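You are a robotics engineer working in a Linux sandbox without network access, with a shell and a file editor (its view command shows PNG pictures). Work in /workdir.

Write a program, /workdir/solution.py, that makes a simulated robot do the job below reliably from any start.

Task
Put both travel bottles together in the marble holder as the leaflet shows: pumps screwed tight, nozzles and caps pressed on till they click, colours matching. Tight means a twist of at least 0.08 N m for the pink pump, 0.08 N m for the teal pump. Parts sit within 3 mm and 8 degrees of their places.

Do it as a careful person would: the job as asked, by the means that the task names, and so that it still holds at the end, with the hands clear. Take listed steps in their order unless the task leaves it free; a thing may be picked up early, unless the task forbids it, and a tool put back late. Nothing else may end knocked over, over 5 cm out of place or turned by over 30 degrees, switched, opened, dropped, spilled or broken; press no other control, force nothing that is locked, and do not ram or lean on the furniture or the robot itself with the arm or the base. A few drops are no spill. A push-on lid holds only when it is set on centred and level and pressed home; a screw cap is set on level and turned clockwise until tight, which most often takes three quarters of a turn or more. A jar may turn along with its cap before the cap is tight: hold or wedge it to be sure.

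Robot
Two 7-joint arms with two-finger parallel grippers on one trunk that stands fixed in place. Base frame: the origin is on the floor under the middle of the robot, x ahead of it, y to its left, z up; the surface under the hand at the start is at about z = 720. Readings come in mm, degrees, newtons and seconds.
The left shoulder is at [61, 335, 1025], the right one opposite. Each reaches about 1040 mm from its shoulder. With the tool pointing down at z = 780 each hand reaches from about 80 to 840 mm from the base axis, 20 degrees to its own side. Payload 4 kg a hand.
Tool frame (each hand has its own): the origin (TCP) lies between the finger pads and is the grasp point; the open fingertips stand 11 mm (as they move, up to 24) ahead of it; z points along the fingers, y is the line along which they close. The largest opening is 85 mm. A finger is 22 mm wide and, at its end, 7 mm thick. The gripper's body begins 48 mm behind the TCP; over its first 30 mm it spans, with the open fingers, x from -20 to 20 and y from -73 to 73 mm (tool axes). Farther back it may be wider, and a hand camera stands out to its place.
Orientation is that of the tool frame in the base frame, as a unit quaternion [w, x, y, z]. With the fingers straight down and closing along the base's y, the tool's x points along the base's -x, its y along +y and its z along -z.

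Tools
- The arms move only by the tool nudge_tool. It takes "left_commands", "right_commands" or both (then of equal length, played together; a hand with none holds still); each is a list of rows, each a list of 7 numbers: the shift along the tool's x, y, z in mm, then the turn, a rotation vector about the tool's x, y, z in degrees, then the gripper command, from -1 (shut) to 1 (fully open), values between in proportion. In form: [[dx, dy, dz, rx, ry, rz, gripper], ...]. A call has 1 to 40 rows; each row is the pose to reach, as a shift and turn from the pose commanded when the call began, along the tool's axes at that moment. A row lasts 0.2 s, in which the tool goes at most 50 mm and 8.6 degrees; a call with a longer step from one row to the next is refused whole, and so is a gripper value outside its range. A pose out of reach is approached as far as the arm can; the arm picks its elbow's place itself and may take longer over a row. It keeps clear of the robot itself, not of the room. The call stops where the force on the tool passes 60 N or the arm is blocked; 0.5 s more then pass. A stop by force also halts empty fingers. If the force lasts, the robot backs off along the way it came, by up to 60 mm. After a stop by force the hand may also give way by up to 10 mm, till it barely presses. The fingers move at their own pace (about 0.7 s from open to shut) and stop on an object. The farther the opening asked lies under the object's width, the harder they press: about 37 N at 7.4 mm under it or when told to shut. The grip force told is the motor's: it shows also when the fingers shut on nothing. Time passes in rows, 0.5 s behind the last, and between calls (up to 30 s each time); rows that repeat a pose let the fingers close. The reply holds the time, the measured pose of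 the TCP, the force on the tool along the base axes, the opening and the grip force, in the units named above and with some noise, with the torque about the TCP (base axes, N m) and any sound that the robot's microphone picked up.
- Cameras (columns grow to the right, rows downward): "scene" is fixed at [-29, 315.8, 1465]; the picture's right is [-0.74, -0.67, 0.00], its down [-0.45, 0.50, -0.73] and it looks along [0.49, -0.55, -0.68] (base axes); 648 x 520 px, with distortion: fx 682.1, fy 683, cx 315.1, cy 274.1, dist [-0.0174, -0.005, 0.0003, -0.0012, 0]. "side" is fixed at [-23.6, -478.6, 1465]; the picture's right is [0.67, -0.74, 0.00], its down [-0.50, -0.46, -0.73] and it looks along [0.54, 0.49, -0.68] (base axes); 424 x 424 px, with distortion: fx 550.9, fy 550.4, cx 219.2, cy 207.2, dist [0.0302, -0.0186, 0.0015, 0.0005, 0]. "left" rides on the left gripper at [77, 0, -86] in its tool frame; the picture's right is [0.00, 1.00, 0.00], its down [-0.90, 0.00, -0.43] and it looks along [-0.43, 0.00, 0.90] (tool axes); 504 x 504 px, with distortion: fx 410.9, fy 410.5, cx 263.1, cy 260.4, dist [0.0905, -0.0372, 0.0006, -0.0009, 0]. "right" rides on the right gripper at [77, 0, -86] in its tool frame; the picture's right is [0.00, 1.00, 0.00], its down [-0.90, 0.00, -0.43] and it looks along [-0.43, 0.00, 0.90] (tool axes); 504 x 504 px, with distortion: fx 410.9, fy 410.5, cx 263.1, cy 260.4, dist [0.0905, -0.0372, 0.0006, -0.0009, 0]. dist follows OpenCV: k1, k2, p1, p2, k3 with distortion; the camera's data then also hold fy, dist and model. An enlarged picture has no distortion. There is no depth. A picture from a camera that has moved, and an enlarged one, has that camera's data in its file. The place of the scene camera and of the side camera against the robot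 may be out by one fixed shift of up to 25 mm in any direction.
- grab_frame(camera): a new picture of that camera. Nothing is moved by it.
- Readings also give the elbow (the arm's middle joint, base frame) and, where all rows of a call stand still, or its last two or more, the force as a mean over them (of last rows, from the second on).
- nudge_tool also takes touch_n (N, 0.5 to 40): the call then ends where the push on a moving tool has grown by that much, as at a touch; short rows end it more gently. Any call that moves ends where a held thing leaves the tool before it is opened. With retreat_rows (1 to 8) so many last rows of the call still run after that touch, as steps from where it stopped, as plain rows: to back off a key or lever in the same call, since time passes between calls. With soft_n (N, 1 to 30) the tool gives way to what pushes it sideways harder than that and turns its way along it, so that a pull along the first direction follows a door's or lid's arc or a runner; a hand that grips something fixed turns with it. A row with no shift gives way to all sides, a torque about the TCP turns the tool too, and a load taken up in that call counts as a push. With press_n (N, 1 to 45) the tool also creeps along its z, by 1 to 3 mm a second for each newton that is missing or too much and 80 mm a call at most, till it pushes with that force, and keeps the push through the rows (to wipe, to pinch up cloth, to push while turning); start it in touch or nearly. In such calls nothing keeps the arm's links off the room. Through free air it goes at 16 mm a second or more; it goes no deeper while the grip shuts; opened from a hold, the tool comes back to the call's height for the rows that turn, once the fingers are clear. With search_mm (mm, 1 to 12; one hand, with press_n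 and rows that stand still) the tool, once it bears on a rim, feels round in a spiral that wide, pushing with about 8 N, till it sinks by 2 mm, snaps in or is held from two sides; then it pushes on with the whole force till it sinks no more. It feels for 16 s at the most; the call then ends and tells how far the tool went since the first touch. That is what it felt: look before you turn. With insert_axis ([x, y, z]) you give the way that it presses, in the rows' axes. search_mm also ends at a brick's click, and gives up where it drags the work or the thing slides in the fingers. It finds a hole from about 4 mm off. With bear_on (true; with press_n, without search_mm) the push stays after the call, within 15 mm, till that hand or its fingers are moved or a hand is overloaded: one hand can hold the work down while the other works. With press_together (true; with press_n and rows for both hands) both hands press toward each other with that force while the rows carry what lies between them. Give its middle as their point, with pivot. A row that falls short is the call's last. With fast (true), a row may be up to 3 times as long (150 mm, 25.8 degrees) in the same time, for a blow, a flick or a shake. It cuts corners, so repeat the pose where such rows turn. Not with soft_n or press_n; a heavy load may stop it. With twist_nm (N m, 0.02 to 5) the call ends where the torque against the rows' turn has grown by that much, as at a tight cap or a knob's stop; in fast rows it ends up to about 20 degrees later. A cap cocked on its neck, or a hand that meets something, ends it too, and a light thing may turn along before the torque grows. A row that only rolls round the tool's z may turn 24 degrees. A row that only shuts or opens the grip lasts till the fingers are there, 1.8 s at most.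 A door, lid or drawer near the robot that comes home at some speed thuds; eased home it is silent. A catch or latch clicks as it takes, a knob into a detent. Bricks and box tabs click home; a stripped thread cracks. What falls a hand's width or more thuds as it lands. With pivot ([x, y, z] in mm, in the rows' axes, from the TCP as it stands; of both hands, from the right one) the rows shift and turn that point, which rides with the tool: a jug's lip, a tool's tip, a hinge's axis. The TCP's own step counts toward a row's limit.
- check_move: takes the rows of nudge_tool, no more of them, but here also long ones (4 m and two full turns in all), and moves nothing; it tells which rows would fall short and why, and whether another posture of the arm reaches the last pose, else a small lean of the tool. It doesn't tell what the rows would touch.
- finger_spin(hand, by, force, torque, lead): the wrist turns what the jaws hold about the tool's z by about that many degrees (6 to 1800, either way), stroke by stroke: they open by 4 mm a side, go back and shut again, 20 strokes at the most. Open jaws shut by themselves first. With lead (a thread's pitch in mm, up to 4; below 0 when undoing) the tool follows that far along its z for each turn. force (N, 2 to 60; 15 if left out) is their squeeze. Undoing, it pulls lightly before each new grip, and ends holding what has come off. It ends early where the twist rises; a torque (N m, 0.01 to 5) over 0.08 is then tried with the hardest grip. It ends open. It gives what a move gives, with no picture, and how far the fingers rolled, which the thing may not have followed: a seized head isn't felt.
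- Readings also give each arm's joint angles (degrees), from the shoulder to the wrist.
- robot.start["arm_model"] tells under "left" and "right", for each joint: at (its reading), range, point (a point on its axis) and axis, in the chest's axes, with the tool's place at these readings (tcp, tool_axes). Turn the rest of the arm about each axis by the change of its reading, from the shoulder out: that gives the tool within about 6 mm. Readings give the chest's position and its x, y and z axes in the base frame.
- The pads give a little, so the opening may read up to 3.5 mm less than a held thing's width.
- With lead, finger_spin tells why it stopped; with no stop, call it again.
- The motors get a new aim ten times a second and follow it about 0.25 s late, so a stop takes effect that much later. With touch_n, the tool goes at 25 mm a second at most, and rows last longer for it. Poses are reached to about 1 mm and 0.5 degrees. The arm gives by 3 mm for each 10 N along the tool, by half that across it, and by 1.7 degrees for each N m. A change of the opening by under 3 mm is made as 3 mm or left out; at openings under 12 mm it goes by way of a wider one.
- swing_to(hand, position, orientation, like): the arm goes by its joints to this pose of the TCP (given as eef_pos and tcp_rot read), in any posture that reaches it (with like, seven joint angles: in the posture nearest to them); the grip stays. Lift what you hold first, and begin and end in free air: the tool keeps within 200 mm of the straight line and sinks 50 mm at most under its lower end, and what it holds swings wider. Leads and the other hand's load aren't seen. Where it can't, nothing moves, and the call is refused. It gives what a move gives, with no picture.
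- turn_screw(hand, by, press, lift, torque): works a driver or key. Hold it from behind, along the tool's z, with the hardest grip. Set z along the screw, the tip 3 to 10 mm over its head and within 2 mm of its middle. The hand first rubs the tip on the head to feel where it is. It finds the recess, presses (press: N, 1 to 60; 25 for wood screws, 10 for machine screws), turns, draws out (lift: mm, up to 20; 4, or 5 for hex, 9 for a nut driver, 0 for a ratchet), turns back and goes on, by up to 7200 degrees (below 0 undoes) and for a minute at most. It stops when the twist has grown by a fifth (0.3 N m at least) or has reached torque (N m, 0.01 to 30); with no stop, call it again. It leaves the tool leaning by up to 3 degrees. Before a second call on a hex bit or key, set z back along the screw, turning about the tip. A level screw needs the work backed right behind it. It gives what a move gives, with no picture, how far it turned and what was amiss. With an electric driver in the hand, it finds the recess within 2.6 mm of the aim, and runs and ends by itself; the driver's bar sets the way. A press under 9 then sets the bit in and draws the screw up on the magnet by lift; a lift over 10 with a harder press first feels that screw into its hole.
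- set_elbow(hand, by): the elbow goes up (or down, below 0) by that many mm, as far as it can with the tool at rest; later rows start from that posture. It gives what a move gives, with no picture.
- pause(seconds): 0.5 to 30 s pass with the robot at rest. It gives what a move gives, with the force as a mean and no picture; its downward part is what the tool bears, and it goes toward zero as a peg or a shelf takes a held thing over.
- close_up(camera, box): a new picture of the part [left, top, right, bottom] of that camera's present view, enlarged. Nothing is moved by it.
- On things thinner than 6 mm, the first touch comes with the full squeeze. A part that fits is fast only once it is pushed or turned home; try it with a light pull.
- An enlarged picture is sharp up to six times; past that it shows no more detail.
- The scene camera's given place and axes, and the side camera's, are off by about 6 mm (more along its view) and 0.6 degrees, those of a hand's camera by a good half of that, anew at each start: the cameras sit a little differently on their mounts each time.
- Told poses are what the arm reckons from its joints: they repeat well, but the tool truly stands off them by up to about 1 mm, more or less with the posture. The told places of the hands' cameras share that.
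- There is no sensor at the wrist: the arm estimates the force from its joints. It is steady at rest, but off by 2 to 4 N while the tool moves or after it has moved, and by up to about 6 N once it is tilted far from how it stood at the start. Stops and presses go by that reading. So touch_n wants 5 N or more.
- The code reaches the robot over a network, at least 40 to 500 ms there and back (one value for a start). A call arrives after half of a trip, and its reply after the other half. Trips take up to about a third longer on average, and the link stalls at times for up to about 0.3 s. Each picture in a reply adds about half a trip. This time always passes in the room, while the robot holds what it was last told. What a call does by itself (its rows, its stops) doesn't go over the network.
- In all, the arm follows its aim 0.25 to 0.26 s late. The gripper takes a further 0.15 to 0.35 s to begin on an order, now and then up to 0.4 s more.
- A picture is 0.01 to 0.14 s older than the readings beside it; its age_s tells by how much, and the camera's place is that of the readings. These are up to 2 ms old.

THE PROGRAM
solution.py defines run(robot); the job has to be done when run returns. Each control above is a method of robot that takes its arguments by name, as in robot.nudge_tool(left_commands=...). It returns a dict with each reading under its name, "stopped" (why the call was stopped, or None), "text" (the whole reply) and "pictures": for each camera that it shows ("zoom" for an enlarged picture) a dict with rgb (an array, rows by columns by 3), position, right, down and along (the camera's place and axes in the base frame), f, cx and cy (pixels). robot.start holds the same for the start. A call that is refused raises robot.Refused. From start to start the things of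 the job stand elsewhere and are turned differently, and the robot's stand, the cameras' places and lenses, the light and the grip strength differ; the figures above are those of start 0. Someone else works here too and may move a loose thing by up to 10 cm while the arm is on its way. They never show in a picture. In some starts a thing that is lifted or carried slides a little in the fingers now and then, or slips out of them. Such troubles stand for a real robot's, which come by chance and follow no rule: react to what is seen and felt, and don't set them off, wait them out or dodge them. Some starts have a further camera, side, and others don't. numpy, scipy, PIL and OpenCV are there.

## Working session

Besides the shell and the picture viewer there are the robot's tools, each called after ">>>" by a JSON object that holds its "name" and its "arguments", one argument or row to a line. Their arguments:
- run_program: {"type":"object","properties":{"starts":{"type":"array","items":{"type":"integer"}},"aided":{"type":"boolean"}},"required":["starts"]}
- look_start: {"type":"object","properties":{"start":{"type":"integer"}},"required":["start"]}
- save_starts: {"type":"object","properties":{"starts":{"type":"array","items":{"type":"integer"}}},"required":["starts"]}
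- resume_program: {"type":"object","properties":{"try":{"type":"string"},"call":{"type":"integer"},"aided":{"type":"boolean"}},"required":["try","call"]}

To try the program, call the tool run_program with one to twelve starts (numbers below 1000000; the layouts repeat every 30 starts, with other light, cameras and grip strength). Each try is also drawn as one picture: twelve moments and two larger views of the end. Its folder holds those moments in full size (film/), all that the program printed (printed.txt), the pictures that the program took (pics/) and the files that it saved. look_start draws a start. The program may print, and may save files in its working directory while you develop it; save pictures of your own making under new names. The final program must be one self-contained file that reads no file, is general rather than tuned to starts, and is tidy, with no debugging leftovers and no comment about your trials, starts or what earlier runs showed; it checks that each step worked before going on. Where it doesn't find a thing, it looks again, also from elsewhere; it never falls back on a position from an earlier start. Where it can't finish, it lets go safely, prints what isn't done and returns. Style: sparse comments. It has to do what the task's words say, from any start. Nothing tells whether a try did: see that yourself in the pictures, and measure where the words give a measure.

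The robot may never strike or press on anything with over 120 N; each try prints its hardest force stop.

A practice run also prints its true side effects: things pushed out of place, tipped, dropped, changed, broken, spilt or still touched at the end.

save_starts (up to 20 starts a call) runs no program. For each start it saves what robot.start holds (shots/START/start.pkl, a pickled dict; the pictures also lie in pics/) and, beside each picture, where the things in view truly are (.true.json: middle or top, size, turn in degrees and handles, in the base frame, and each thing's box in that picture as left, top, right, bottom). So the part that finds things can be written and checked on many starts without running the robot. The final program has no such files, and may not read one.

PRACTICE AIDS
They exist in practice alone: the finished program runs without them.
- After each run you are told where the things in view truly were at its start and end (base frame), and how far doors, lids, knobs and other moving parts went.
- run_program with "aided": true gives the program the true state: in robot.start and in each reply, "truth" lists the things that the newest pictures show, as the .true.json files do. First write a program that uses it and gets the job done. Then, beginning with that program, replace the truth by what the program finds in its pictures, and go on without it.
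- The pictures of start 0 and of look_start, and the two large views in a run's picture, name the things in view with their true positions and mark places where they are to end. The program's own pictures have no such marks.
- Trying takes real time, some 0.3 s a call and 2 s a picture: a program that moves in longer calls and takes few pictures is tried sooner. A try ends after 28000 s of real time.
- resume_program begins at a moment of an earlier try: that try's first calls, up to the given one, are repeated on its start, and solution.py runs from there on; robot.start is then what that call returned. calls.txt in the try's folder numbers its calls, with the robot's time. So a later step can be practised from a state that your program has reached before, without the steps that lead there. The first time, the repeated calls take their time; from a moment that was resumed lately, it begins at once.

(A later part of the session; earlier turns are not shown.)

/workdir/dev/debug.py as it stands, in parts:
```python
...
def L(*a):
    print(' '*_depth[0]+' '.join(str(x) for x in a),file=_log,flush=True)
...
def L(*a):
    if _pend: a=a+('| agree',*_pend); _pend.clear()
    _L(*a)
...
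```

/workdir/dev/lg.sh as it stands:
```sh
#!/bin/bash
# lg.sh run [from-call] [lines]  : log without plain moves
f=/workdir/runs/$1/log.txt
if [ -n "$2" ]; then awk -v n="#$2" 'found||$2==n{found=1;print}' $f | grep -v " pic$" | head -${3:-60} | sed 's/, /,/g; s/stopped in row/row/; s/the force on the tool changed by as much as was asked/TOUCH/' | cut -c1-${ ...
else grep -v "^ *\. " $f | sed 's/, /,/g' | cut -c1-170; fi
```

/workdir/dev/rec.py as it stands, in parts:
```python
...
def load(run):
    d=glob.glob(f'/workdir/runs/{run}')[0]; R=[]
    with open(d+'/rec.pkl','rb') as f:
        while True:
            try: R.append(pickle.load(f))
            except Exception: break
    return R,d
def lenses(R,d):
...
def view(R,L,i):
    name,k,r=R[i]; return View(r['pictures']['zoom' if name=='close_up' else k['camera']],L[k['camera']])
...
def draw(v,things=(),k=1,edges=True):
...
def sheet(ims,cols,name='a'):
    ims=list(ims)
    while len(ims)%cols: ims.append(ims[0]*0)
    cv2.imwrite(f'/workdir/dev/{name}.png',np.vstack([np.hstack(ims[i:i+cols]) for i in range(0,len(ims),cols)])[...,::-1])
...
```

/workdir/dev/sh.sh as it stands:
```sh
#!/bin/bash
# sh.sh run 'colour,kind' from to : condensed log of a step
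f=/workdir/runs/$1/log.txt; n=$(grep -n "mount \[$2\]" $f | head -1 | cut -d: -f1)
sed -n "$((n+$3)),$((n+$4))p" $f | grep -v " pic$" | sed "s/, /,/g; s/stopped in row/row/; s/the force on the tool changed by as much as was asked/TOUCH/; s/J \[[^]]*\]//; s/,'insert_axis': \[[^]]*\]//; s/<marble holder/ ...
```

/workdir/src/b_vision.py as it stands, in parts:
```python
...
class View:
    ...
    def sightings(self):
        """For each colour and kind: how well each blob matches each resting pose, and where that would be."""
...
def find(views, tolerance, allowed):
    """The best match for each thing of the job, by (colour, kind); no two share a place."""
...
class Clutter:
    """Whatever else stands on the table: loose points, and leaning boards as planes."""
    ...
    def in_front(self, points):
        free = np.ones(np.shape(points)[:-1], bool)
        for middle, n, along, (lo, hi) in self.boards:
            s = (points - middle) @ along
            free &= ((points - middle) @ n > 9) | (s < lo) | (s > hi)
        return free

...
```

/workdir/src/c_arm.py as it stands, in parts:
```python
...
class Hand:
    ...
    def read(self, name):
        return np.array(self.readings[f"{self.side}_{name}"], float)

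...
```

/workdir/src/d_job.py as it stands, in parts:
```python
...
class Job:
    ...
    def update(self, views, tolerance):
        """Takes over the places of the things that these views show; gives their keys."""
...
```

```bash
cd /workdir; ls dev/sh.sh; for r in 023_start19 023_start24; do echo "== $r"; dev/sh.sh $r teal,nozzle 10 75 175 | sed -n '/BIAS/,/inspect/p'; done; echo "== 22"; dev/sh.sh 023_start22 pink,nozzle 10 110 175 | sed -n '/BIAS/,/inspect/p'
```

```text
dev/sh.sh
== 023_start19
 BIAS [-2.2,2.3,-0.0]
 set_on right
  check_grip right V
   ->  Grip([0.3,-0.3,19.9],0.0) | agree tnoz:.95
   -> True <H [507.3,27.9,747.2] y-35 l0.0>[<teal bottle [540.1,4.6,757.0] y-127 l0.0>]
  work_in right P([537.6,7.3,842.9],85,-0)
   . #281  r {'touch_n': 7} 705.4 [538.1,7.3,843.8] F [1.3,-0.3,4.7] Mz 0.0 w 16.1  
   . #283  r {'press_n': 22} 708.5 [538.6,7.8,843.5] F [-1.7,-1.2,22.3] Mz -0.12 w 16.1  
   . #284  r {'press_n': 4} 710.1 [538.1,7.5,843.7] F [0.6,0.9,3.4] Mz -0.12 w 16.1  
   . #285  r {'press_n': 20,'search_mm': 5} 727.2 [533.2,10.1,844.4] F [3.3,0.0,8.4] Mz -0.09 w 16.1  {'the right tool went since the first touch': '[-5.2,2.4,0.8]'}
   . #286  r {'press_n': 4} 728.8 [531.7,9.8,844.8] F [3.0,0.5,3.4] Mz -0.11 w 16.1  
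   . #287  r {'press_n': 20,'search_mm': 5} 745.8 [534.9,6.1,843.6] F [-0.2,2.9,9.1] Mz -0.09 w 16.1  {'the right tool went since the first touch': '[2.9,-4.0,-0.8]'}
   . #288  r {'press_n': 4} 747.4 [533.8,5.2,844.1] F [-0.1,2.1,3.9] Mz -0.06 w 16.1  
   -> False 
  check_grip right V
   ->  Grip([0.3,-0.6,20.0],0.0) | agree tnoz:.79
   -> True <H [507.7,27.5,747.2] y-35 l0.0>[<teal bottle [540.8,4.3,757.0] y-125 l0.0>]
  work_in right P([537.9,7.0,843.0],85,-0)
   . #294  r {'touch_n': 7} 754.9 [539.2,6.9,843.5] F [-0.4,0.1,5.4] Mz -0.08 w 16.1  
   . #295  r {'press_n': 22} 756.5 [539.2,7.2,843.3] F [-1.3,-1.5,21.8] Mz -0.2 w 16.1  
   . #296  r {'press_n': 4} 758.1 [539.0,7.0,843.5] F [0.9,-0.3,4.1] Mz -0.17 w 16.1  
   . #297  r {'press_n': 20,'search_mm': 5} 775.4 [538.5,2.8,844.1] F [0.5,2.0,7.8] Mz -0.12 w 16.1  {'the right tool went since the first touch': '[-0.8,-4.3,0.8]'}
   . #298  r {'press_n': 4} 777.0 [537.3,2.0,844.8] F [0.4,0.9,5.1] Mz -0.13 w 16.1  
   . #299  r {'press_n': 20,'search_mm': 5} 793.8 [536.3,6.5,843.6] F [1.8,0.6,8.0] Mz -0.02 w 16.1  {'the right tool went since the first touch': '[-1.2,4.8,-1.1]'}
   . #300  r {'press_n': 4} 795.4 [535.2,6.4,843.9] F [1.2,0.8,4.5] Mz 0.01 w 16.1  
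   -> False 
  check_grip right V
   ->  Grip([0.3,-0.6,20.6],0.0) | agree tnoz:.84
   -> True <H [507.5,27.7,747.2] y-35 l0.0>[<teal bottle [540.0,4.6,757.0] y-125 l0.0>]
  work_in right P([537.3,8.4,843.6],85,-0)
   . #306  r {'touch_n': 7} 803.1 [538.1,8.9,843.6] F [-0.1,-0.4,6.0] Mz -0.08 w 16.1  
   . #307  r {'press_n': 22} 804.8 [538.4,9.0,843.4] F [-2.4,-0.9,22.0] Mz -0.15 w 16.1  
   . #308  r {'press_n': 4} 806.4 [538.0,8.7,843.6] F [0.9,0.8,4.6] Mz -0.15 w 16.1  
   . #309  r {'press_n': 20,'search_mm': 5} 823.4 [533.2,10.7,844.0] F [3.0,-1.4,8.9] Mz -0.18 w 16.1  {'the right tool went since the first touch': '[-4.9,1.8,0.6]'}
   . #310  r {'press_n': 4} 825.1 [531.9,10.7,844.6] F [2.6,-0.2,4.1] Mz -0.19 w 16.1  
   . #311  r {'press_n': 20,'search_mm': 5} 840.0 [526.4,20.0,833.0] F [-0.4,-0.1,1.7] Mz -0.04 w 16.1  {'stopped': 'row 5 (right hand): it sank and bears again,or is held fro
   . #312  r {'press_n': 4} 841.6 [526.5,20.2,832.9] F [-0.5,-0.1,3.6] Mz -0.06 w 16.1  
   -> True 
 . #313  r {'press_n': 22} 843.2 [526.4,20.6,832.5] F [-3.6,-1.6,22.4] Mz -0.17 w 16.1  
 . #314  r {'press_n': 33} 844.9 [526.6,20.8,832.3] F [-7.1,-2.9,33.0] Mz -0.21 w 16.1  
 . #315  r {'press_n': 45} 846.5 [526.4,20.8,832.0] F [-9.0,-3.3,44.1] Mz -0.17 w 16.1  
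== 023_start24
 BIAS [1.4,-2.9,-0.0]
 set_on right
  check_grip right V
   ->  Grip([-0.1,0.3,19.3],0.0) | agree tnoz:.84
   -> True <H [644.3,-205.6,747.2] y94 l0.0>[<teal bottle [641.4,-165.7,757.0] y-177 l0.0>]
  work_in right P([643.0,-168.3,842.3],169,-0)
   . #291  r {'touch_n': 7} 804.5 [643.5,-168.5,843.8] F [-2.2,1.0,9.2] Mz 0.02 w 15.6  
   . #293  r {'press_n': 22} 807.6 [643.3,-168.5,843.7] F [-5.9,-0.6,21.9] Mz -0.01 w 15.6  
   . #294  r {'press_n': 4} 809.4 [643.2,-168.5,843.7] F [-2.0,0.9,3.9] Mz -0.09 w 15.6  
   . #295  r {'press_n': 20,'search_mm': 5} 826.8 [647.2,-171.4,845.2] F [-3.7,2.6,8.6] Mz -0.13 w 15.6  {'the right tool went since the first touch': '[3.5,-2.9,1.2]'}
   . #296  r {'press_n': 4} 828.7 [646.6,-173.5,845.1] F [-3.2,1.0,4.3] Mz -0.11 w 15.6  
   . #297  r {'press_n': 20,'search_mm': 5} 845.9 [650.4,-168.4,844.2] F [-1.4,0.5,8.5] Mz -0.07 w 15.6  {'the right tool went since the first touch': '[3.0,4.9,-1.1]'}
   . #298  r {'press_n': 4} 847.8 [650.0,-168.4,844.1] F [-0.4,1.3,4.2] Mz -0.07 w 15.6  
   -> False 
  check_grip right V
   ->  Grip([-0.1,0.5,20.1],0.0) | agree tnoz:.90
   -> True <H [644.4,-205.6,747.2] y94 l0.0>[<teal bottle [641.6,-165.5,757.0] y-176 l0.0>]
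  work_in right P([643.2,-167.9,843.1],169,-0)
   . #304  r {'touch_n': 7} 856.9 [643.7,-167.5,843.6] F [-3.0,-0.9,5.7] Mz -0.02 w 15.6  
   . #305  r {'press_n': 22} 858.7 [645.2,-167.6,843.8] F [-3.7,0.0,21.7] Mz 0.03 w 15.6  
   . #306  r {'press_n': 4} 860.6 [643.6,-167.9,843.6] F [-0.2,0.8,4.4] Mz 0.04 w 15.6  
   . #307  r {'press_n': 20,'search_mm': 5} 877.8 [647.1,-170.5,844.6] F [0.5,2.8,7.0] Mz -0.03 w 15.6  {'the right tool went since the first touch': '[3.2,-2.6,1.1]'}
   . #308  r {'press_n': 4} 879.6 [646.8,-172.2,845.0] F [-0.8,2.4,3.9] Mz -0.06 w 15.6  
   . #309  r {'press_n': 20,'search_mm': 5} 896.7 [642.3,-171.4,843.8] F [-1.1,2.2,10.3] Mz -0.03 w 15.6  {'the right tool went since the first touch': '[-4.5,1.0,-1.1]'}
   . #310  r {'press_n': 4} 898.5 [641.3,-172.8,844.3] F [-0.1,0.7,4.4] Mz -0.02 w 15.6  
   -> False 
  check_grip right V
   ->  Grip([-0.1,0.8,18.9],0.0) | agree tnoz:.85
   -> True <H [644.3,-206.0,747.2] y94 l0.0>[<teal bottle [641.6,-166.1,757.0] y-176 l0.0>]
  work_in right P([642.1,-168.0,841.9],169,-0)
   . #316  r {'touch_n': 7} 907.9 [642.7,-168.1,843.5] F [-1.0,1.8,2.3] Mz -0.06 w 15.6  {'stopped': 'row 4 (right hand): TOUCH; the commanded pose now l'}
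   . #317  r {'press_n': 22} 909.7 [643.6,-168.0,843.7] F [-5.0,-1.7,21.1] Mz -0.14 w 15.6  
   . #318  r {'press_n': 4} 911.5 [643.2,-167.9,843.6] F [-1.8,-0.6,5.0] Mz -0.17 w 15.6  
   . #319  r {'press_n': 20,'search_mm': 5} 928.8 [645.0,-174.1,844.8] F [-1.4,2.2,9.6] Mz -0.11 w 15.6  {'the right tool went since the first touch': '[1.8,-6.1,1.3]'}
   . #320  r {'press_n': 4} 930.6 [644.0,-175.4,844.7] F [0.2,0.9,4.8] Mz -0.06 w 15.6  
   . #321  r {'press_n': 20,'search_mm': 5} 940.0 [644.7,-186.1,834.7] F [0.4,1.2,1.7] Mz 0.04 w 15.6  {'stopped': 'row 5 (right hand): it sank and bears again,or is held from
   . #322  r {'press_n': 4} 941.8 [644.9,-186.4,834.5] F [-0.6,1.0,4.2] Mz 0.04 w 15.6  
   -> True 
 . #323  r {'press_n': 22} 943.7 [645.7,-186.4,834.7] F [-2.4,-0.6,20.4] Mz 0.23 w 15.6  
 . #324  r {'press_n': 33} 945.5 [645.9,-186.4,834.5] F [-4.9,-3.5,33.0] Mz 0.12 w 15.6  
 . #325  r {'press_n': 45} 947.4 [645.2,-186.3,834.2] F [-6.4,-4.6,44.3] Mz 0.17 w 15.6  
== 22
 BIAS [-2.0,0.3,-0.0]
 set_on left
  check_grip left V
   ->  Grip([0.0,0.3,21.1],0.0) | agree pnoz:.81
   -> True <H [458.7,70.4,747.2] y-96 l0.0>[<pink bottle [462.1,110.3,757.0] y83 l0.0>]
  work_in left P([460.3,110.4,844.1],25,-0)
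   . #251  l {'touch_n': 7} 614.5 [460.9,110.1,844.0] F [-0.8,0.4,4.8] Mz 0.26 w 15.8  
   . #253  l {'press_n': 22} 617.1 [461.3,109.7,843.8] F [-2.4,2.0,23.7] Mz 0.22 w 15.8  
   . #254  l {'press_n': 4} 618.7 [461.0,109.9,844.0] F [-0.2,0.8,5.5] Mz 0.24 w 15.8  
   . #255  l {'press_n': 20,'search_mm': 5} 635.5 [459.9,104.7,844.9] F [1.3,2.1,7.9] Mz 0.06 w 15.8  {'the left tool went since the first touch': '[-1.3,-5.3,0.8]'}
   . #256  l {'press_n': 4} 637.1 [459.0,104.9,844.9] F [1.3,0.9,4.3] Mz 0.11 w 15.8  
   . #257  l {'press_n': 20,'search_mm': 5} 654.1 [461.2,108.9,844.0] F [-1.7,-0.2,9.3] Mz 0.08 w 15.8  {'the left tool went since the first touch': '[1.8,4.2,-1.0]'}
   . #258  l {'press_n': 4} 655.7 [461.3,109.2,844.1] F [-1.0,-0.6,4.3] Mz 0.1 w 15.8  
   -> False 
  check_grip left V
   ->  Grip([0.0,0.1,20.9],0.0) | agree pnoz:.78
   -> True <H [458.8,70.2,747.2] y-96 l0.0>[<pink bottle [462.3,110.1,757.0] y84 l0.0>]
  work_in left P([460.4,110.4,843.9],24,-0)
   . #264  l {'touch_n': 7} 662.9 [461.1,110.3,844.1] F [-0.8,0.3,7.9] Mz 0.06 w 15.8  
   . #265  l {'press_n': 22} 664.5 [461.1,110.2,843.9] F [-1.0,1.0,22.3] Mz 0.08 w 15.8  
   . #266  l {'press_n': 4} 666.1 [460.6,110.5,844.2] F [0.9,-0.5,4.0] Mz 0.04 w 15.8  
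   . #267  l {'press_n': 20,'search_mm': 5} 683.1 [456.3,111.3,844.4] F [2.1,-0.5,9.8] Mz 0.17 w 15.8  {'the left tool went since the first touch': '[-4.9,1.2,0.6]'}
   . #268  l {'press_n': 4} 684.7 [454.3,111.8,845.1] F [2.2,-1.1,3.1] Mz 0.17 w 15.8  
   . #269  l {'press_n': 20,'search_mm': 5} 701.7 [456.1,105.7,845.0] F [2.0,2.8,11.0] Mz 0.0 w 15.8  {'the left tool went since the first touch': '[0.9,-6.1,0.3]'}
   . #270  l {'press_n': 4} 703.3 [454.3,105.7,845.8] F [0.9,0.8,4.4] Mz -0.03 w 15.8  
   -> False 
  check_grip left V
   ->  Grip([0.0,0.4,21.0],0.0) | agree pnoz:.79
   -> True <H [458.7,70.3,747.2] y-96 l0.0>[<pink bottle [462.5,110.3,757.0] y84 l0.0>]
  work_in left P([461.8,110.8,844.0],24,-0)
   . #276  l {'touch_n': 7} 710.7 [462.1,110.4,843.7] F [-0.9,-0.1,6.7] Mz 0.17 w 15.8  
   . #277  l {'press_n': 22} 712.3 [463.1,110.2,840.0] F [-1.0,0.8,21.4] Mz 0.12 w 15.8  
   . #278  l {'press_n': 4} 713.9 [462.6,110.6,840.2] F [-0.1,-0.4,5.4] Mz 0.09 w 15.8  
   -> True 
 . #279  l {'press_n': 22} 715.5 [462.8,110.2,839.9] F [-0.8,0.5,22.2] Mz 0.06 w 15.8  
 . #280  l {'press_n': 33} 717.1 [462.9,109.8,833.9] F [-1.0,1.8,31.2] Mz 0.06 w 15.8  {'heard': 'snap'}
 . #281  l {'press_n': 4} 718.7 [462.8,110.1,834.3] F [0.6,-0.3,4.1] Mz 0.06 w 15.8  
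```

```bash
cd /workdir; for r in 023_start5 023_start19 023_start22 023_start24; do echo "== $r"; grep -B3 -A1 "search_mm" runs/$r/log.txt | grep -v "^--" | sed "s/, /,/g; s/J \[[^]]*\]//; s/,'insert_axis': \[[^]]*\]//; s/Mz [^ ]* //" | grep "search_mm\|work_in" | cut -c1-250 | head -9; done
```

```text
== 023_start5
  work_in left P([327.9,-66.8,790.7],74,-0)
   . #78  l {'press_n': 20,'search_mm': 5} 131.5 [325.1,-66.2,785.8] F [-0.3,1.2,-0.1] w 33.6  {'stopped': 'stopped in row 5 (left hand): it sank and bears again,or is held from two sides; the commanded pose is now th','the left tool went since the f
  work_in left P([244.9,-47.0,790.3],74,-0)
   . #103  l {'press_n': 20,'search_mm': 5} 180.3 [247.5,-43.2,771.4] F [0.2,0.1,0.1] w 33.6  {'stopped': 'stopped in row 5 (left hand): it sank and bears again,or is held from two sides; the commanded pose is now th','the left tool went since the fi
   . #680  r {'press_n': 20,'search_mm': 5} 1490.0 [245.0,-39.7,844.9] F [0.7,0.4,7.5] w 16.1  {'the right tool went since the first touch': '[-2.4,-5.2,0.8]'}
   . #682  r {'press_n': 20,'search_mm': 5} 1508.4 [245.4,-35.5,844.1] F [-0.5,-2.4,8.5] w 16.1  {'the right tool went since the first touch': '[0.7,4.6,-0.9]'}
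   . #692  r {'press_n': 20,'search_mm': 5} 1538.2 [242.5,-31.9,844.9] F [0.8,-2.0,10.4] w 16.1  {'the right tool went since the first touch': '[-5.2,1.6,0.9]'}
   . #694  r {'press_n': 20,'search_mm': 5} 1556.6 [246.7,-31.8,844.4] F [-2.8,-0.4,8.1] w 16.1  {'the right tool went since the first touch': '[4.8,0.3,-0.6]'}
   . #704  r {'press_n': 20,'search_mm': 5} 1586.7 [251.9,-35.1,836.2] F [-1.8,-0.4,0.9] w 16.1  {'stopped': 'stopped in row 5 (right hand): it sank and bears again,or is held from two sides; the commanded pose is now t','the right tool went since th
== 023_start19
  work_in right P([543.1,6.9,791.1],240,-0)
   . #100  r {'press_n': 20,'search_mm': 5} 174.0 [541.2,2.5,789.9] F [0.3,-1.5,1.5] w 33.1  {'stopped': 'stopped in row 5 (right hand): it sank and bears again,or is held from two sides; the commanded pose is now t','the right tool went since the fi
   . #251  r {'press_n': 20,'search_mm': 5} 641.9 [470.6,51.7,844.7] F [3.2,-1.8,9.7] w 15.6  {'the right tool went since the first touch': '[-5.0,2.0,0.7]'}
   . #253  r {'press_n': 20,'search_mm': 5} 660.6 [474.9,49.6,839.8] F [-0.3,1.8,8.5] w 15.6  {'the right tool went since the first touch': '[5.7,-2.3,-5.2]'}
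   . #285  r {'press_n': 20,'search_mm': 5} 727.2 [533.2,10.1,844.4] F [3.3,0.0,8.4] w 16.1  {'the right tool went since the first touch': '[-5.2,2.4,0.8]'}
   . #287  r {'press_n': 20,'search_mm': 5} 745.8 [534.9,6.1,843.6] F [-0.2,2.9,9.1] w 16.1  {'the right tool went since the first touch': '[2.9,-4.0,-0.8]'}
   . #297  r {'press_n': 20,'search_mm': 5} 775.4 [538.5,2.8,844.1] F [0.5,2.0,7.8] w 16.1  {'the right tool went since the first touch': '[-0.8,-4.3,0.8]'}
   . #299  r {'press_n': 20,'search_mm': 5} 793.8 [536.3,6.5,843.6] F [1.8,0.6,8.0] w 16.1  {'the right tool went since the first touch': '[-1.2,4.8,-1.1]'}
   . #309  r {'press_n': 20,'search_mm': 5} 823.4 [533.2,10.7,844.0] F [3.0,-1.4,8.9] w 16.1  {'the right tool went since the first touch': '[-4.9,1.8,0.6]'}
== 023_start22
  work_in left P([457.9,107.8,791.2],86,-0)
   . #79  l {'press_n': 20,'search_mm': 5} 129.2 [458.8,108.9,789.5] F [0.8,-0.1,1.4] w 33.3  {'stopped': 'stopped in row 5 (left hand): it sank and bears again,or is held from two sides; the commanded pose is now th','the left tool went since the fi
  work_in left P([454.0,24.5,789.4],267,20)
   . #104  l {'press_n': 20,'search_mm': 5} 175.0 [453.7,21.1,786.9] F [-0.7,-1.9,1.8] w 33.3  {'stopped': 'stopped in row 5 (left hand): it sank and bears again,or is held from two sides; the commanded pose is now th','the left tool went since the f
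   . #255  l {'press_n': 20,'search_mm': 5} 635.5 [459.9,104.7,844.9] F [1.3,2.1,7.9] w 15.8  {'the left tool went since the first touch': '[-1.3,-5.3,0.8]'}
   . #257  l {'press_n': 20,'search_mm': 5} 654.1 [461.2,108.9,844.0] F [-1.7,-0.2,9.3] w 15.8  {'the left tool went since the first touch': '[1.8,4.2,-1.0]'}
   . #267  l {'press_n': 20,'search_mm': 5} 683.1 [456.3,111.3,844.4] F [2.1,-0.5,9.8] w 15.8  {'the left tool went since the first touch': '[-4.9,1.2,0.6]'}
   . #269  l {'press_n': 20,'search_mm': 5} 701.7 [456.1,105.7,845.0] F [2.0,2.8,11.0] w 15.8  {'the left tool went since the first touch': '[0.9,-6.1,0.3]'}
   . #308  l {'press_n': 20,'search_mm': 5} 782.0 [455.3,27.5,844.8] F [0.0,2.0,7.2] w 15.5  {'the left tool went since the first touch': '[-0.1,-5.2,0.8]'}
== 023_start24
  work_in right P([642.4,-166.9,790.6],187,-0)
   . #101  r {'press_n': 20,'search_mm': 5} 208.3 [637.2,-167.9,788.9] F [-0.5,0.8,1.1] w 33.1  {'stopped': 'stopped in row 5 (right hand): it sank and bears again,or is held from two sides; the commanded pose is now t','the right tool went since the
   . #263  r {'press_n': 20,'search_mm': 5} 748.3 [645.9,-248.4,841.4] F [1.7,1.9,8.7] w 16.1  {'the right tool went since the first touch': '[-3.6,-2.6,-2.7]'}
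   . #295  r {'press_n': 20,'search_mm': 5} 826.8 [647.2,-171.4,845.2] F [-3.7,2.6,8.6] w 15.6  {'the right tool went since the first touch': '[3.5,-2.9,1.2]'}
   . #297  r {'press_n': 20,'search_mm': 5} 845.9 [650.4,-168.4,844.2] F [-1.4,0.5,8.5] w 15.6  {'the right tool went since the first touch': '[3.0,4.9,-1.1]'}
   . #307  r {'press_n': 20,'search_mm': 5} 877.8 [647.1,-170.5,844.6] F [0.5,2.8,7.0] w 15.6  {'the right tool went since the first touch': '[3.2,-2.6,1.1]'}
   . #309  r {'press_n': 20,'search_mm': 5} 896.7 [642.3,-171.4,843.8] F [-1.1,2.2,10.3] w 15.6  {'the right tool went since the first touch': '[-4.5,1.0,-1.1]'}
   . #319  r {'press_n': 20,'search_mm': 5} 928.8 [645.0,-174.1,844.8] F [-1.4,2.2,9.6] w 15.6  {'the right tool went since the first touch': '[1.8,-6.1,1.3]'}
   . #321  r {'press_n': 20,'search_mm': 5} 940.0 [644.7,-186.1,834.7] F [0.4,1.2,1.7] w 15.6  {'stopped': 'stopped in row 5 (right hand): it sank and bears again,or is held from two sides; the commanded pose is now t','the right tool went since the 
```

```bash
cd /workdir; ls -la runs/023*/rec.pkl 2>&1 | cut -c20-; echo "== 22"; dev/sh.sh 023_start22 pink,cap 0 75 330 | grep -v swing_to | head -12; echo "== 19"; dev/lg.sh 023_start19 | grep -A3 "survey" | grep -e "->" | tail -2 | cut -c1-170; grep -A200 "^ *survey" runs/023_start19/log.txt | grep -e "->  <" | tail -1 | sed 's/, /,/g' | cut -c1-600; echo "== 24";  grep -e "->  <.*wood rest\|->  <.*> <" runs/023_start24/log.txt | sed 's/, /,/g' | cut -c1-600; cat dev/replay.py
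```

```text
agent 297775127 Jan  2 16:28 runs/023_start19/rec.pkl
agent 251069349 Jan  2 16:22 runs/023_start22/rec.pkl
agent 200345272 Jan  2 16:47 runs/023_start24/rec.pkl
agent 164924891 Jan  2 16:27 runs/023_start5/rec.pkl
== 22
mount [pink,cap]
 calibrate right
  update [V,V,V,V,V,V] 9
   -> [] 
  update [V,V,V,V,V,V] 9
   -> [[teal,cap]] 
  update [V,V,V,V,V,V] 9
   -> [] 
  !! the right camera could not be calibrated
recover
mount [pink,cap]
 calibrate right
== 19
     -> [] 
    ->  <pink nozzle [474.9,50.5,816.0] y100 l0.0> <pink pump [474.9,50.5,794.0] y100 l0.0> <teal bottle [541.4,6.0,757.0] y-125 l0.0> <pink bottle [474.9,50.5,757.0] y-3
    ->  <pink nozzle [474.9,50.5,816.0] y100 l0.0> <pink pump [474.9,50.5,794.0] y100 l0.0> <teal bottle [541.4,6.0,757.0] y-125 l0.0> <pink bottle [474.9,50.5,757.0] y-35 l0.0> <teal pump [541.4,6.0,794.0] y100 l0.0>
== 24
 ->  <marble holder [645.5,-208.1,747.2] y97 l0.0> <teal pump [625.5,-67.5,733.4] y50 l90.0> <pink nozzle [541.2,21.4,727.5] y0 l0.0> <teal nozzle [640.6,32.4,727.5] y0 l0.0> <pink pump [515.4,-94.5,733.4] y20 l90.0> <pink cap [838.1,10.2,733.2] y0 l0.0> <teal bottle [495.1,84.2,749.0] y0 l0.0> <teal cap [735.1,95.1,733.2] y0 l0.0> <pink bottle [692.2,135.6,749.0] y30 l0.0> <wood rest [749.6,-87.7,749.0] y50 l0.0>
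    ->  <teal pump [640.5,-168.0,794.0] y80 l0.0> <pink nozzle [646.3,-247.6,816.0] y81 l0.0> <pink pump [646.3,-247.6,794.0] y-55 l0.0> <teal bottle [640.5,-168.0,757.0] y-175 l0.0> <pink bottle [646.3,-247.6,757.0] y-85 l0.0> <pink cap [837.9,13.6,733.2] y0 l0.0> <teal cap [735.4,98.4,733.2] y0 l0.0> <wood rest [748.2,-85.6,749.0] y50 l0.0>
"""replay(run, n): runs the current code against the recorded replies till call n; gives the job"""
exec(open('/workdir/dev/rec.py').read().split("if __name__")[0])
class Halt(BaseException): pass
class Replay:
    class Refused(Exception): pass
    def __init__(s,R,n): s.R=R; s.i=0; s.n=n; s.start=R[0][2]
    def __getattr__(s,name):
        def f(**k):
            s.i+=1
            if s.i>s.n or s.i>=len(s.R) or s.R[s.i][0]!=name: print('halt at',s.i,name); raise Halt
            return s.R[s.i][2]
        return f
def replay(run,n):
    R,d=load(run); job=Job(Replay(R,n))
    try: job.run()
    except Halt: pass
    return job,R
```

```bash
cd /workdir; cat dev/rec.py; grep -n "survey" runs/023_start19/log.txt | head -3; awk '/^ *survey/{c++} c==2{print; n++} n>75{exit}' runs/023_start19/log.txt | grep -n "pic\|update\|->" | awk '{printf "%s ", $3 $4}' | cut -c1-400; echo; dev/sh.sh 023_start22 pink,cap 0 3 100 >/dev/null; n=$(grep -n "mount \[pink,cap\]" runs/023_start22/log.txt | head -1 | cut -d: -f1); sed -n "$n,$((n+50))p" runs/023_start22/log.txt | grep " pic" | tr -d '\n' | tr -s ' '; grep -m1 -e "->  <" runs/023_start22/log.txt | sed 's/, /,/g' | cut -c1-600
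```

```text
import sys,pickle,glob,re
exec(''.join(open(f'/workdir/src/{n}.py').read() for n in('a_shapes','b_vision','c_arm','d_job')))
def load(run):
    d=glob.glob(f'/workdir/runs/{run}')[0]; R=[]
    with open(d+'/rec.pkl','rb') as f:
        while True:
            try: R.append(pickle.load(f))
            except Exception: break
    return R,d
def lenses(R,d):
    L={'left':Lens(),'right':Lens()}; n=0
    for name,k,r in R:
        if name=='grab_frame' and n<21: n+=1; View(r['pictures'][k['camera']],L[k['camera']]).learn_white()
    side=None
    for line in open(d+'/log.txt'):
        m=re.match(r'\s*calibrate (\w+)',line)
        if m: side=m[1]
        m=re.match(r'\s*->  \[(.*?)\]\[(.*?)\]',line)
        if m and side: L[side].error=np.array([float(x) for x in (m[1].replace(',',' ')+' '+m[2]).split()]); side=None
    return L
def view(R,L,i):
    name,k,r=R[i]; return View(r['pictures']['zoom' if name=='close_up' else k['camera']],L[k['camera']])
def tool(R,i):
    side=R[i][1]['camera']
    while side+'_eef_pos' not in R[i][2]: i-=1
    r=R[i][2]; w,x,y,z=r[side+'_tcp_rot']; return Rotation.from_quat([x,y,z,w]).as_matrix(),np.array(r[side+'_eef_pos'])
def draw(v,things=(),k=1,edges=True):
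    im=cv2.resize((255*(v.rgb/max(160,np.percentile(v.rgb,99.5))).clip(0,1)**.8).astype(np.uint8),None,fx=k,fy=k,interpolation=cv2.INTER_CUBIC)
    for t in things:
        for c,S in t.solids():
            H=cv2.convexHull(v.project(S).astype(np.float32)); cv2.polylines(im,[(((H+.5)*k-.5)*16).astype(np.int32)],True,(255,255,0),1,cv2.LINE_AA,4)
        if t.kind=='pump':
            for q in v.project(t.place(TUBE)): cv2.circle(im,tuple(((q+.5)*k).astype(int)),1,(255,0,0),-1)
    if edges:
        for c in COLOURS:
            for q in ((v.outline(c)+.5)*k).astype(int)[::2]:
                if 0<=q.min() and q.max()<len(im): im[q[1],q[0]]=(0,0,255)
    return im
def sheet(ims,cols,name='a'):
    ims=list(ims)
    while len(ims)%cols: ims.append(ims[0]*0)
    cv2.imwrite(f'/workdir/dev/{name}.png',np.vstack([np.hstack(ims[i:i+cols]) for i in range(0,len(ims),cols)])[...,::-1])
if __name__=='__main__':
    R,d=load(sys.argv[1]); L=lenses(R,d); ims=[]
    for i in sys.argv[2:]:
        im=draw(view(R,L,int(i)),edges=False); cv2.putText(im,i,(5,20),0,.6,(255,255,0),2); ims.append(im if len(sys.argv)<7 else cv2.resize(im,(378,378),interpolation=cv2.INTER_AREA))
    sheet(ims,min(4,len(ims)))
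2:survey
561:   survey
729:   survey
#356pic #358pic #360pic #362pic #364pic #366pic #368pic #370pic #372pic #375pic #377pic #379pic #381pic #383pic #385pic #387pic #389pic #391pic #393pic #395pic #397pic [V,V,V,V,V,V,V,V,V,V,V,V,V,V,V,V,V,V,V,V,V]7 [[wood,rest],[pink,cap]] <pinknozzle #400pic #402pic #404pic #406pic #409pic [V,V,V,V,V]9 [] #411pic #413pic #415pic #417pic #420pic 

 . #326 pic . #328 pic . #330 pic . #333 pic . #335 pic . #338 pic . #340 pic . #342 pic . #344 pic . #346 pic . #348 pic . #350 pic . #352 pic . #354 pic . #356 pic . #358 pic . #360 pic . #362 pic ->  <marble holder [458.6,74.9,747.2] y-94 l0.0> <teal pump [501.2,-95.2,733.4] y180 l90.0> <teal cap [613.4,-69.8,733.2] y0 l0.0> <pink pump [380.5,-211.0,733.4] y-150 l90.0> <pink cap [556.5,-217.4,733.2] y0 l0.0> <pink nozzle [527.3,80.5,727.5] y0 l0.0> <pink bottle [677.9,107.5,749.0] y75 l0.0> <wood rest [566.3,-137.9,749.0] y0 l0.0> <teal nozzle [597.3,-19.4,727.5] y0 l0.0> <teal bottle [698.1,11.1,749.0] y0 l0.0>
```

```bash
cd /workdir; sed -n "561,640p" runs/023_start19/log.txt | grep -v "^ *\. " | sed 's/, /,/g' | cut -c1-400; cat > dev/t9.py <<'E'
exec(open('/workdir/dev/rec.py').read().split("if __name__")[0])
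R,d=load('023_start22'); L=lenses(R,d)
ids=[326,328,330,333,335,338,340,342]
print({k:(l.white,l.error) for k,l in L.items()})
ims=[]
for i in ids:
    v=view(R,L,i); print(i,{k:np.round(r[:,:,0].max(1),2).tolist() for k,r in v.sightings.items() if k[1] in('cap','rest')}, np.round(v.sightings['pink','cap'][:,0],1).tolist() if ('pink','cap') in v.sightings else '')
    ims.append(cv2.resize(draw(v),(378,378),interpolation=cv2.INTER_AREA))
sheet(ims,4)
E
python dev/t9.py
```

```text
   survey
    update [V,V,V,V,V,V,V,V,V,V,V,V,V,V,V,V,V,V,V,V,V] 7
     -> [[wood,rest],[pink,cap]] 
    ->  <pink nozzle [474.7,50.1,816.0] y100 l0.0> <pink pump [474.7,50.1,794.0] y100 l0.0> <teal bottle [540.7,5.2,757.0] y-125 l0.0> <pink bottle [474.7,50.1,757.0] y-35 l0.0> <teal pump [540.7,5.2,794.0] y100 l0.0> <pink cap [624.8,-55.5,733.2] y0 l0.0> <wood rest [622.8,-193.9,749.0] y0 l0.0>
   search_holder [teal,nozzle]
    calibrate left
     update [V,V,V,V,V] 9
      -> [] 
     update [V,V,V,V,V] 9
      -> [] 
{'left': (array([ 0.06782257, -0.07490131], dtype=float32), array([ 2.4 , -1.1 ,  0.2 ,  0.38, -0.4 ,  0.15])), 'right': (array([ 0.04792256, -0.09078497], dtype=float32), array([0., 0., 0., 0., 0., 0.]))}
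326 {('pink', 'cap'): [0.8]} [[0.8, 462.1, 181.0, 733.2]]
328 {('teal', 'cap'): [0.69]} 
330 {('pink', 'cap'): [0.79], ('teal', 'cap'): [0.79]} [[0.8, 402.7, 138.3, 733.2]]
333 {('pink', 'cap'): [0.82]} [[0.8, 556.5, -223.0, 733.2]]
335 {} 
338 {('pink', 'cap'): [0.68], ('teal', 'cap'): [0.94, 0.7], ('wood', 'rest'): [0.79]} [[0.6, 519.3, 120.3, 733.2]]
340 {('teal', 'cap'): [0.95]} 
342 {('pink', 'cap'): [0.66], ('teal', 'cap'): [0.95, 0.69], ('wood', 'rest'): [0.96]} [[0.5, 560.7, -234.0, 733.2]]
```

View /workdir/dev/a.png

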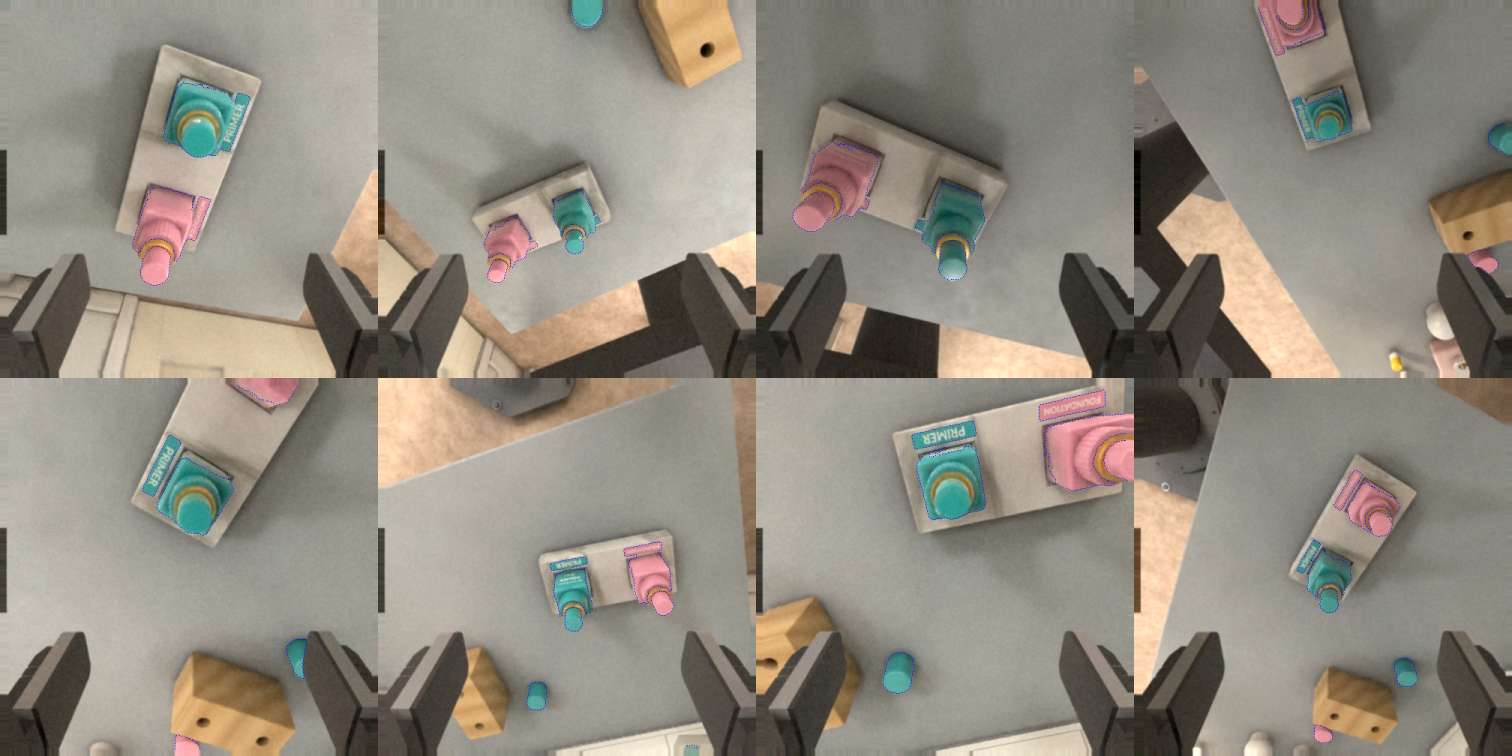

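```bash
cd /workdir; cat > dev/t9.py <<'E'
exec(open('/workdir/dev/rec.py').read().split("if __name__")[0])
def surveys(run):
    R,d=load(run); L=lenses(R,d); out=[]; cur=None
    for l in open(d+'/log.txt'):
        s=l.strip()
        if s=='survey': cur=[]; out.append(cur)
        elif cur is not None and s.endswith(' pic'): cur.append(int(s.split('#')[1].split()[0]))
        elif s.startswith('update'): cur=None
    return R,L,out
if __name__=='__main__':
  for run,ks in (('023_start19',(0,1,-1)),('023_start24',(1,))):
    R,L,S=surveys(run)
    for k in ks:
        V=[view(R,L,i) for i in S[k]]
        pairs=[(a,b) for a,b in zip(V,V[1:]) if a.lens is b.lens and abs(a.told[1][0]-b.told[1][0])<10]
        C=Clutter(pairs)
        print(run,k,'boards',[(np.round(m).tolist(),np.round(n,2).tolist(),np.round(e).tolist()) for m,n,a,e in C.boards])
        f=find(V,7,lambda p:True); print('  ',[(str(t),np.round(t.p[:2]).tolist(),bool(C.in_front(t.p))) for t in f.values()])
E
python dev/t9.py
```

```text
023_start19 0 boards [([805.0, -85.0, 849.0], [-0.86, -0.08, 0.5], [-276.0, 253.0]), ([795.0, -338.0, 854.0], [-0.87, 0.01, 0.5], [-88.0, 159.0])]
   [('marble holder', [507.0, 23.0], True), ('pink nozzle', [431.0, -69.0], True), ('pink cap', [625.0, -57.0], True), ('pink pump', [370.0, -128.0], True), ('wood rest', [620.0, -193.0], True), ('teal cap', [438.0, -129.0], True), ('teal nozzle', [631.0, -111.0], True), ('teal bottle', [587.0, 131.0], True), ('pink bottle', [379.0, 127.0], True), ('teal pump', [555.0, -171.0], True)]
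023_start19 1 boards [([804.0, -82.0, 849.0], [-0.86, -0.08, 0.51], [-273.0, 255.0]), ([794.0, -327.0, 852.0], [-0.87, 0.01, 0.5], [-464.0, 164.0]), ([516.0, 28.0, 808.0], [0.39, 0.52, 0.76], [-387.0, 206.0])]
   [('pink cap', [625.0, -57.0], False), ('wood rest', [623.0, -194.0], False), ('teal cap', [438.0, -129.0], False), ('pink bottle', [473.0, 46.0], False), ('teal bottle', [535.0, 3.0], False)]
023_start19 -1 boards [([805.0, -83.0, 850.0], [-0.86, -0.08, 0.5], [-274.0, 257.0]), ([795.0, -331.0, 854.0], [-0.86, 0.02, 0.5], [-250.0, 160.0]), ([511.0, 33.0, 811.0], [0.49, 0.65, 0.58], [-281.0, 185.0])]
   [('pink cap', [625.0, -57.0], False), ('wood rest', [623.0, -194.0], False), ('teal cap', [438.0, -129.0], False), ('pink bottle', [473.0, 47.0], False), ('teal bottle', [535.0, 3.0], False)]
023_start24 1 boards [([811.0, 219.0, 835.0], [-0.63, -0.59, 0.5], [-177.0, 175.0]), ([640.0, -199.0, 810.0], [-0.69, -0.02, 0.72], [-98.0, 113.0])]
   [('marble holder', [643.0, -207.0], False), ('pink cap', [838.0, 14.0], True), ('teal cap', [735.0, 98.0], True), ('teal bottle', [641.0, -167.0], False), ('pink bottle', [648.0, -247.0], False), ('wood rest', [748.0, -86.0], True), ('teal nozzle', [653.0, -205.0], False)]
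```

```bash
cd /workdir; sed -n '249,252p' runs/023_start22/calls.txt; grep "#25[0-1] " runs/023_start22/log.txt | cut -c1-120; cat > solution.py <<'E'
import numpy as np
from scipy.spatial.transform import Rotation
def run(robot):
    st=dict(robot.start); w,x,y,z=st['left_tcp_rot']; R=Rotation.from_quat([x,y,z,w]).as_matrix()
    def go(rows,**k):
        r=robot.nudge_tool(left_commands=[[*map(float,np.array(d)@R),0,0,0,-1] for d in rows],**k); st.update(r); return np.array(r['left_eef_pos'])
    P=lambda:np.array(st['left_eef_pos'])
    def to(p):
        for _ in range(2):
            d=np.array(p)-P(); go([d*.5,d,d])
    go([[0,0,0]]*2)
    C=np.array([462.5,110.3])
    for off in ([3,0],[-2.2,0],[0,2],[0,-1.7],[1.7,0],[-1.4,0],[0,1.3],[0,-1],[1,0],[0,0]):
        to([*(C+off),849]); a=P()
        b=go([[0,0,-k] for k in (3,6,8)],touch_n=7); f0=st['left_force'][2]; out=[]
        for n in (4,10,15,4):
            q=go([[0,0,0]]*4,press_n=n); out.append(f'{n}:{q[2]:.1f}({q[0]-C[0]:.1f},{q[1]-C[1]:.1f}){st.get("heard") or ""}')
        c=go([[0,0,2],[0,0,5],[0,0,8],[0,0,8]])
        print(np.round(a[:2]-C,1),f'touch {b[2]:.1f} F{f0}',*out,'lift',c[2],st['left_force'][2])
        robot.grab_frame(camera='left')
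E
```

```text
249 611.9 s nudge_tool
250 613.1 s nudge_tool
251 614.5 s nudge_tool
252 615.5 s nudge_tool
  . #250  l  613.1 [460.0, 110.8, 852.1] F [-0.8, 0.3, 0.6] Mz 0.15 w 15.8 J [9, 37, -30, 100, 23, 50, 106] 
   . #251  l {'touch_n': 7} 614.5 [460.9, 110.1, 844.0] F [-0.8, 0.4, 4.8] Mz 0.26 w 15.8 J [10, 38, -29, 100, 23, 48, 1
```

>>> {"name": "resume_program", "arguments": {
  "try": "023_start22",
  "call": 250
}}

```text
start 22: the program ran to its end; ended at 721 s after 91 calls; force stops 0; side effects: ts pink nozzle is still touched; picture: runs/024_start22/film.png
truly, at the start (base frame, mm): marble bottle holder middle [457.0, 71.0, 734.0], turned -94.0 degrees; pink travel bottle middle [676.0, 104.0, 755.0], turned 70.0 degrees; teal travel bottle middle [698.0, 8.0, 755.0], turned -175.0 degrees; pink pump middle [396.0, -205.0, 734.0], turned -151.0 degrees; pink nozzle middle [526.0, 76.0, 727.0], turned 148.0 degrees; pink bottle cap middle [558.0, -220.0, 733.0], turned -176.0 degrees; teal pump middle [518.0, -97.0, 734.0], turned -177.0 degrees; teal nozzle middle [597.0, -23.0, 727.0], turned 15.0 degrees; teal bottle cap middle [614.0, -73.0, 733.0], turned -173.0 degrees; opal globe middle [483.0, -297.0, 741.0], turned 180.0 degrees; opal globe middle [556.0, -297.0, 741.0], turned 180.0 degrees; pump rest middle [568.0, -140.0, 749.0], turned -90.0 degrees; led module middle [398.0, -350.0, 735.0], turned 180.0 degrees; opal globe middle [629.0, -297.0, 741.0], turned 180.0 degrees; led module middle [398.0, -397.0, 735.0], turned 180.0 degrees; led module middle [398.0, -444.0, 735.0], turned 180.0 degrees
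truly, at the end (base frame, mm): marble bottle holder middle [459.0, 71.0, 734.0], turned -96.0 degrees; pink travel bottle middle [462.0, 112.0, 769.0], turned 84.0 degrees; teal travel bottle middle [455.0, 31.0, 762.0], turned -98.0 degrees; pink pump middle [462.0, 112.0, 784.0], turned -126.0 degrees; pink nozzle middle [461.0, 112.0, 828.0], turned 142.0 degrees; pink bottle cap middle [558.0, -220.0, 733.0], turned -176.0 degrees; teal pump middle [455.0, 31.0, 777.0], turned -113.0 degrees; teal nozzle middle [597.0, -23.0, 727.0], turned 15.0 degrees; teal bottle cap middle [614.0, -73.0, 733.0], turned -173.0 degrees; pump rest middle [568.0, -140.0, 749.0], turned -90.0 degrees; led module middle [398.0, -491.0, 735.0], turned 180.0 degrees; led module middle [398.0, -444.0, 735.0], turned 180.0 degrees; led module middle [398.0, -538.0, 735.0], turned 180.0 degrees; led module middle [398.0, -397.0, 735.0], turned 180.0 degrees; led module middle [398.0, -350.0, 735.0], turned 180.0 degrees; leaflet middle [842.0, -19.0, 853.0], turned -92.0 degrees
[2.6 0. ] touch 844.1 F5.8 4:844.4(2.6,-0.2) 10:844.3(3.1,-0.6) 15:844.0(3.5,-0.8) 4:844.2(2.6,-0.4) lift 850.6 0.4
[-2.8  0.1] touch 844.2 F2.9 4:844.3(-2.8,-0.1) 10:843.9(-2.4,-0.4) 15:843.9(-2.3,-0.6) 4:844.0(-2.6,-0.5) lift 852.0 0.5
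[-0.2  1.7] touch 844.0 F7.3 4:844.1(0.1,1.6) 10:844.0(0.2,1.3) 15:844.0(0.5,1.0) 4:844.1(-0.1,1.7) lift 851.0 1.3
[-0.4 -1.8] touch 843.9 F8.3 4:843.9(0.1,-1.4) 10:843.8(0.5,-1.7) 15:843.6(0.5,-1.7) 4:843.7(-0.1,-1.4) lift 850.8 0.7
[1.8 0.3] touch 843.6 F7.2 4:843.9(0.9,0.4) 10:843.1(1.7,-0.7) 15:841.6(1.7,-0.8) 4:841.7(1.6,-0.6) lift 848.9 0.3
[-1.7  1.1] touch 842.0 F4.2 4:842.2(-1.8,0.7) 10:841.7(0.1,0.3) 15:841.4(0.1,0.3) 4:841.4(-1.1,0.9) lift 848.2 -0.1
[0.1 1.3] touch 841.7 F1.2 4:841.5(1.1,1.0) 10:841.3(1.4,0.8) 15:841.1(1.6,0.7) 4:841.4(1.1,1.4) lift 847.4 -0.2
[-0.2 -1.4] touch 841.6 F3.3 4:841.7(0.1,-1.6) 10:841.4(0.5,-1.4) 15:841.2(1.3,-1.5) 4:841.3(0.3,-1.4) lift 849.7 0.6
[ 1.1 -0.4] touch 841.5 F2.6 4:841.4(1.3,-0.5) 10:841.0(1.8,-0.6) 15:840.9(1.6,-0.6) 4:841.0(1.4,-0.4) lift 848.6 0.3
[0.1 0.5] touch 841.5 F1.2 4:841.2(0.6,0.6) 10:841.1(0.8,0.4) 15:841.0(0.9,0.0) 4:841.1(0.0,0.5) lift 848.1 0.5
```

```bash
cd /workdir; n=$(grep -n "mount \[pink,nozzle\]" runs/023_start5/log.txt | head -1 | cut -d: -f1); ids=$(sed -n "$((n+30)),$((n+95))p" runs/023_start5/log.txt | grep " pic" | grep -o "[0-9]\+" | tr '\n' ' '); echo $ids; set -- $ids; python dev/rec.py 023_start5 $1 $2 $7 $8; python -c "
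import cv2; a=cv2.imread('dev/a.png'); cv2.imwrite('dev/a.png',cv2.resize(a,None,fx=.7,fy=.7,interpolation=cv2.INTER_AREA))"
```

```text
293 295 298 300 302 304 306 308 410 7 116 1 727 5 120 0 0 128 410 7 116 1 747 3 120 0 30
```

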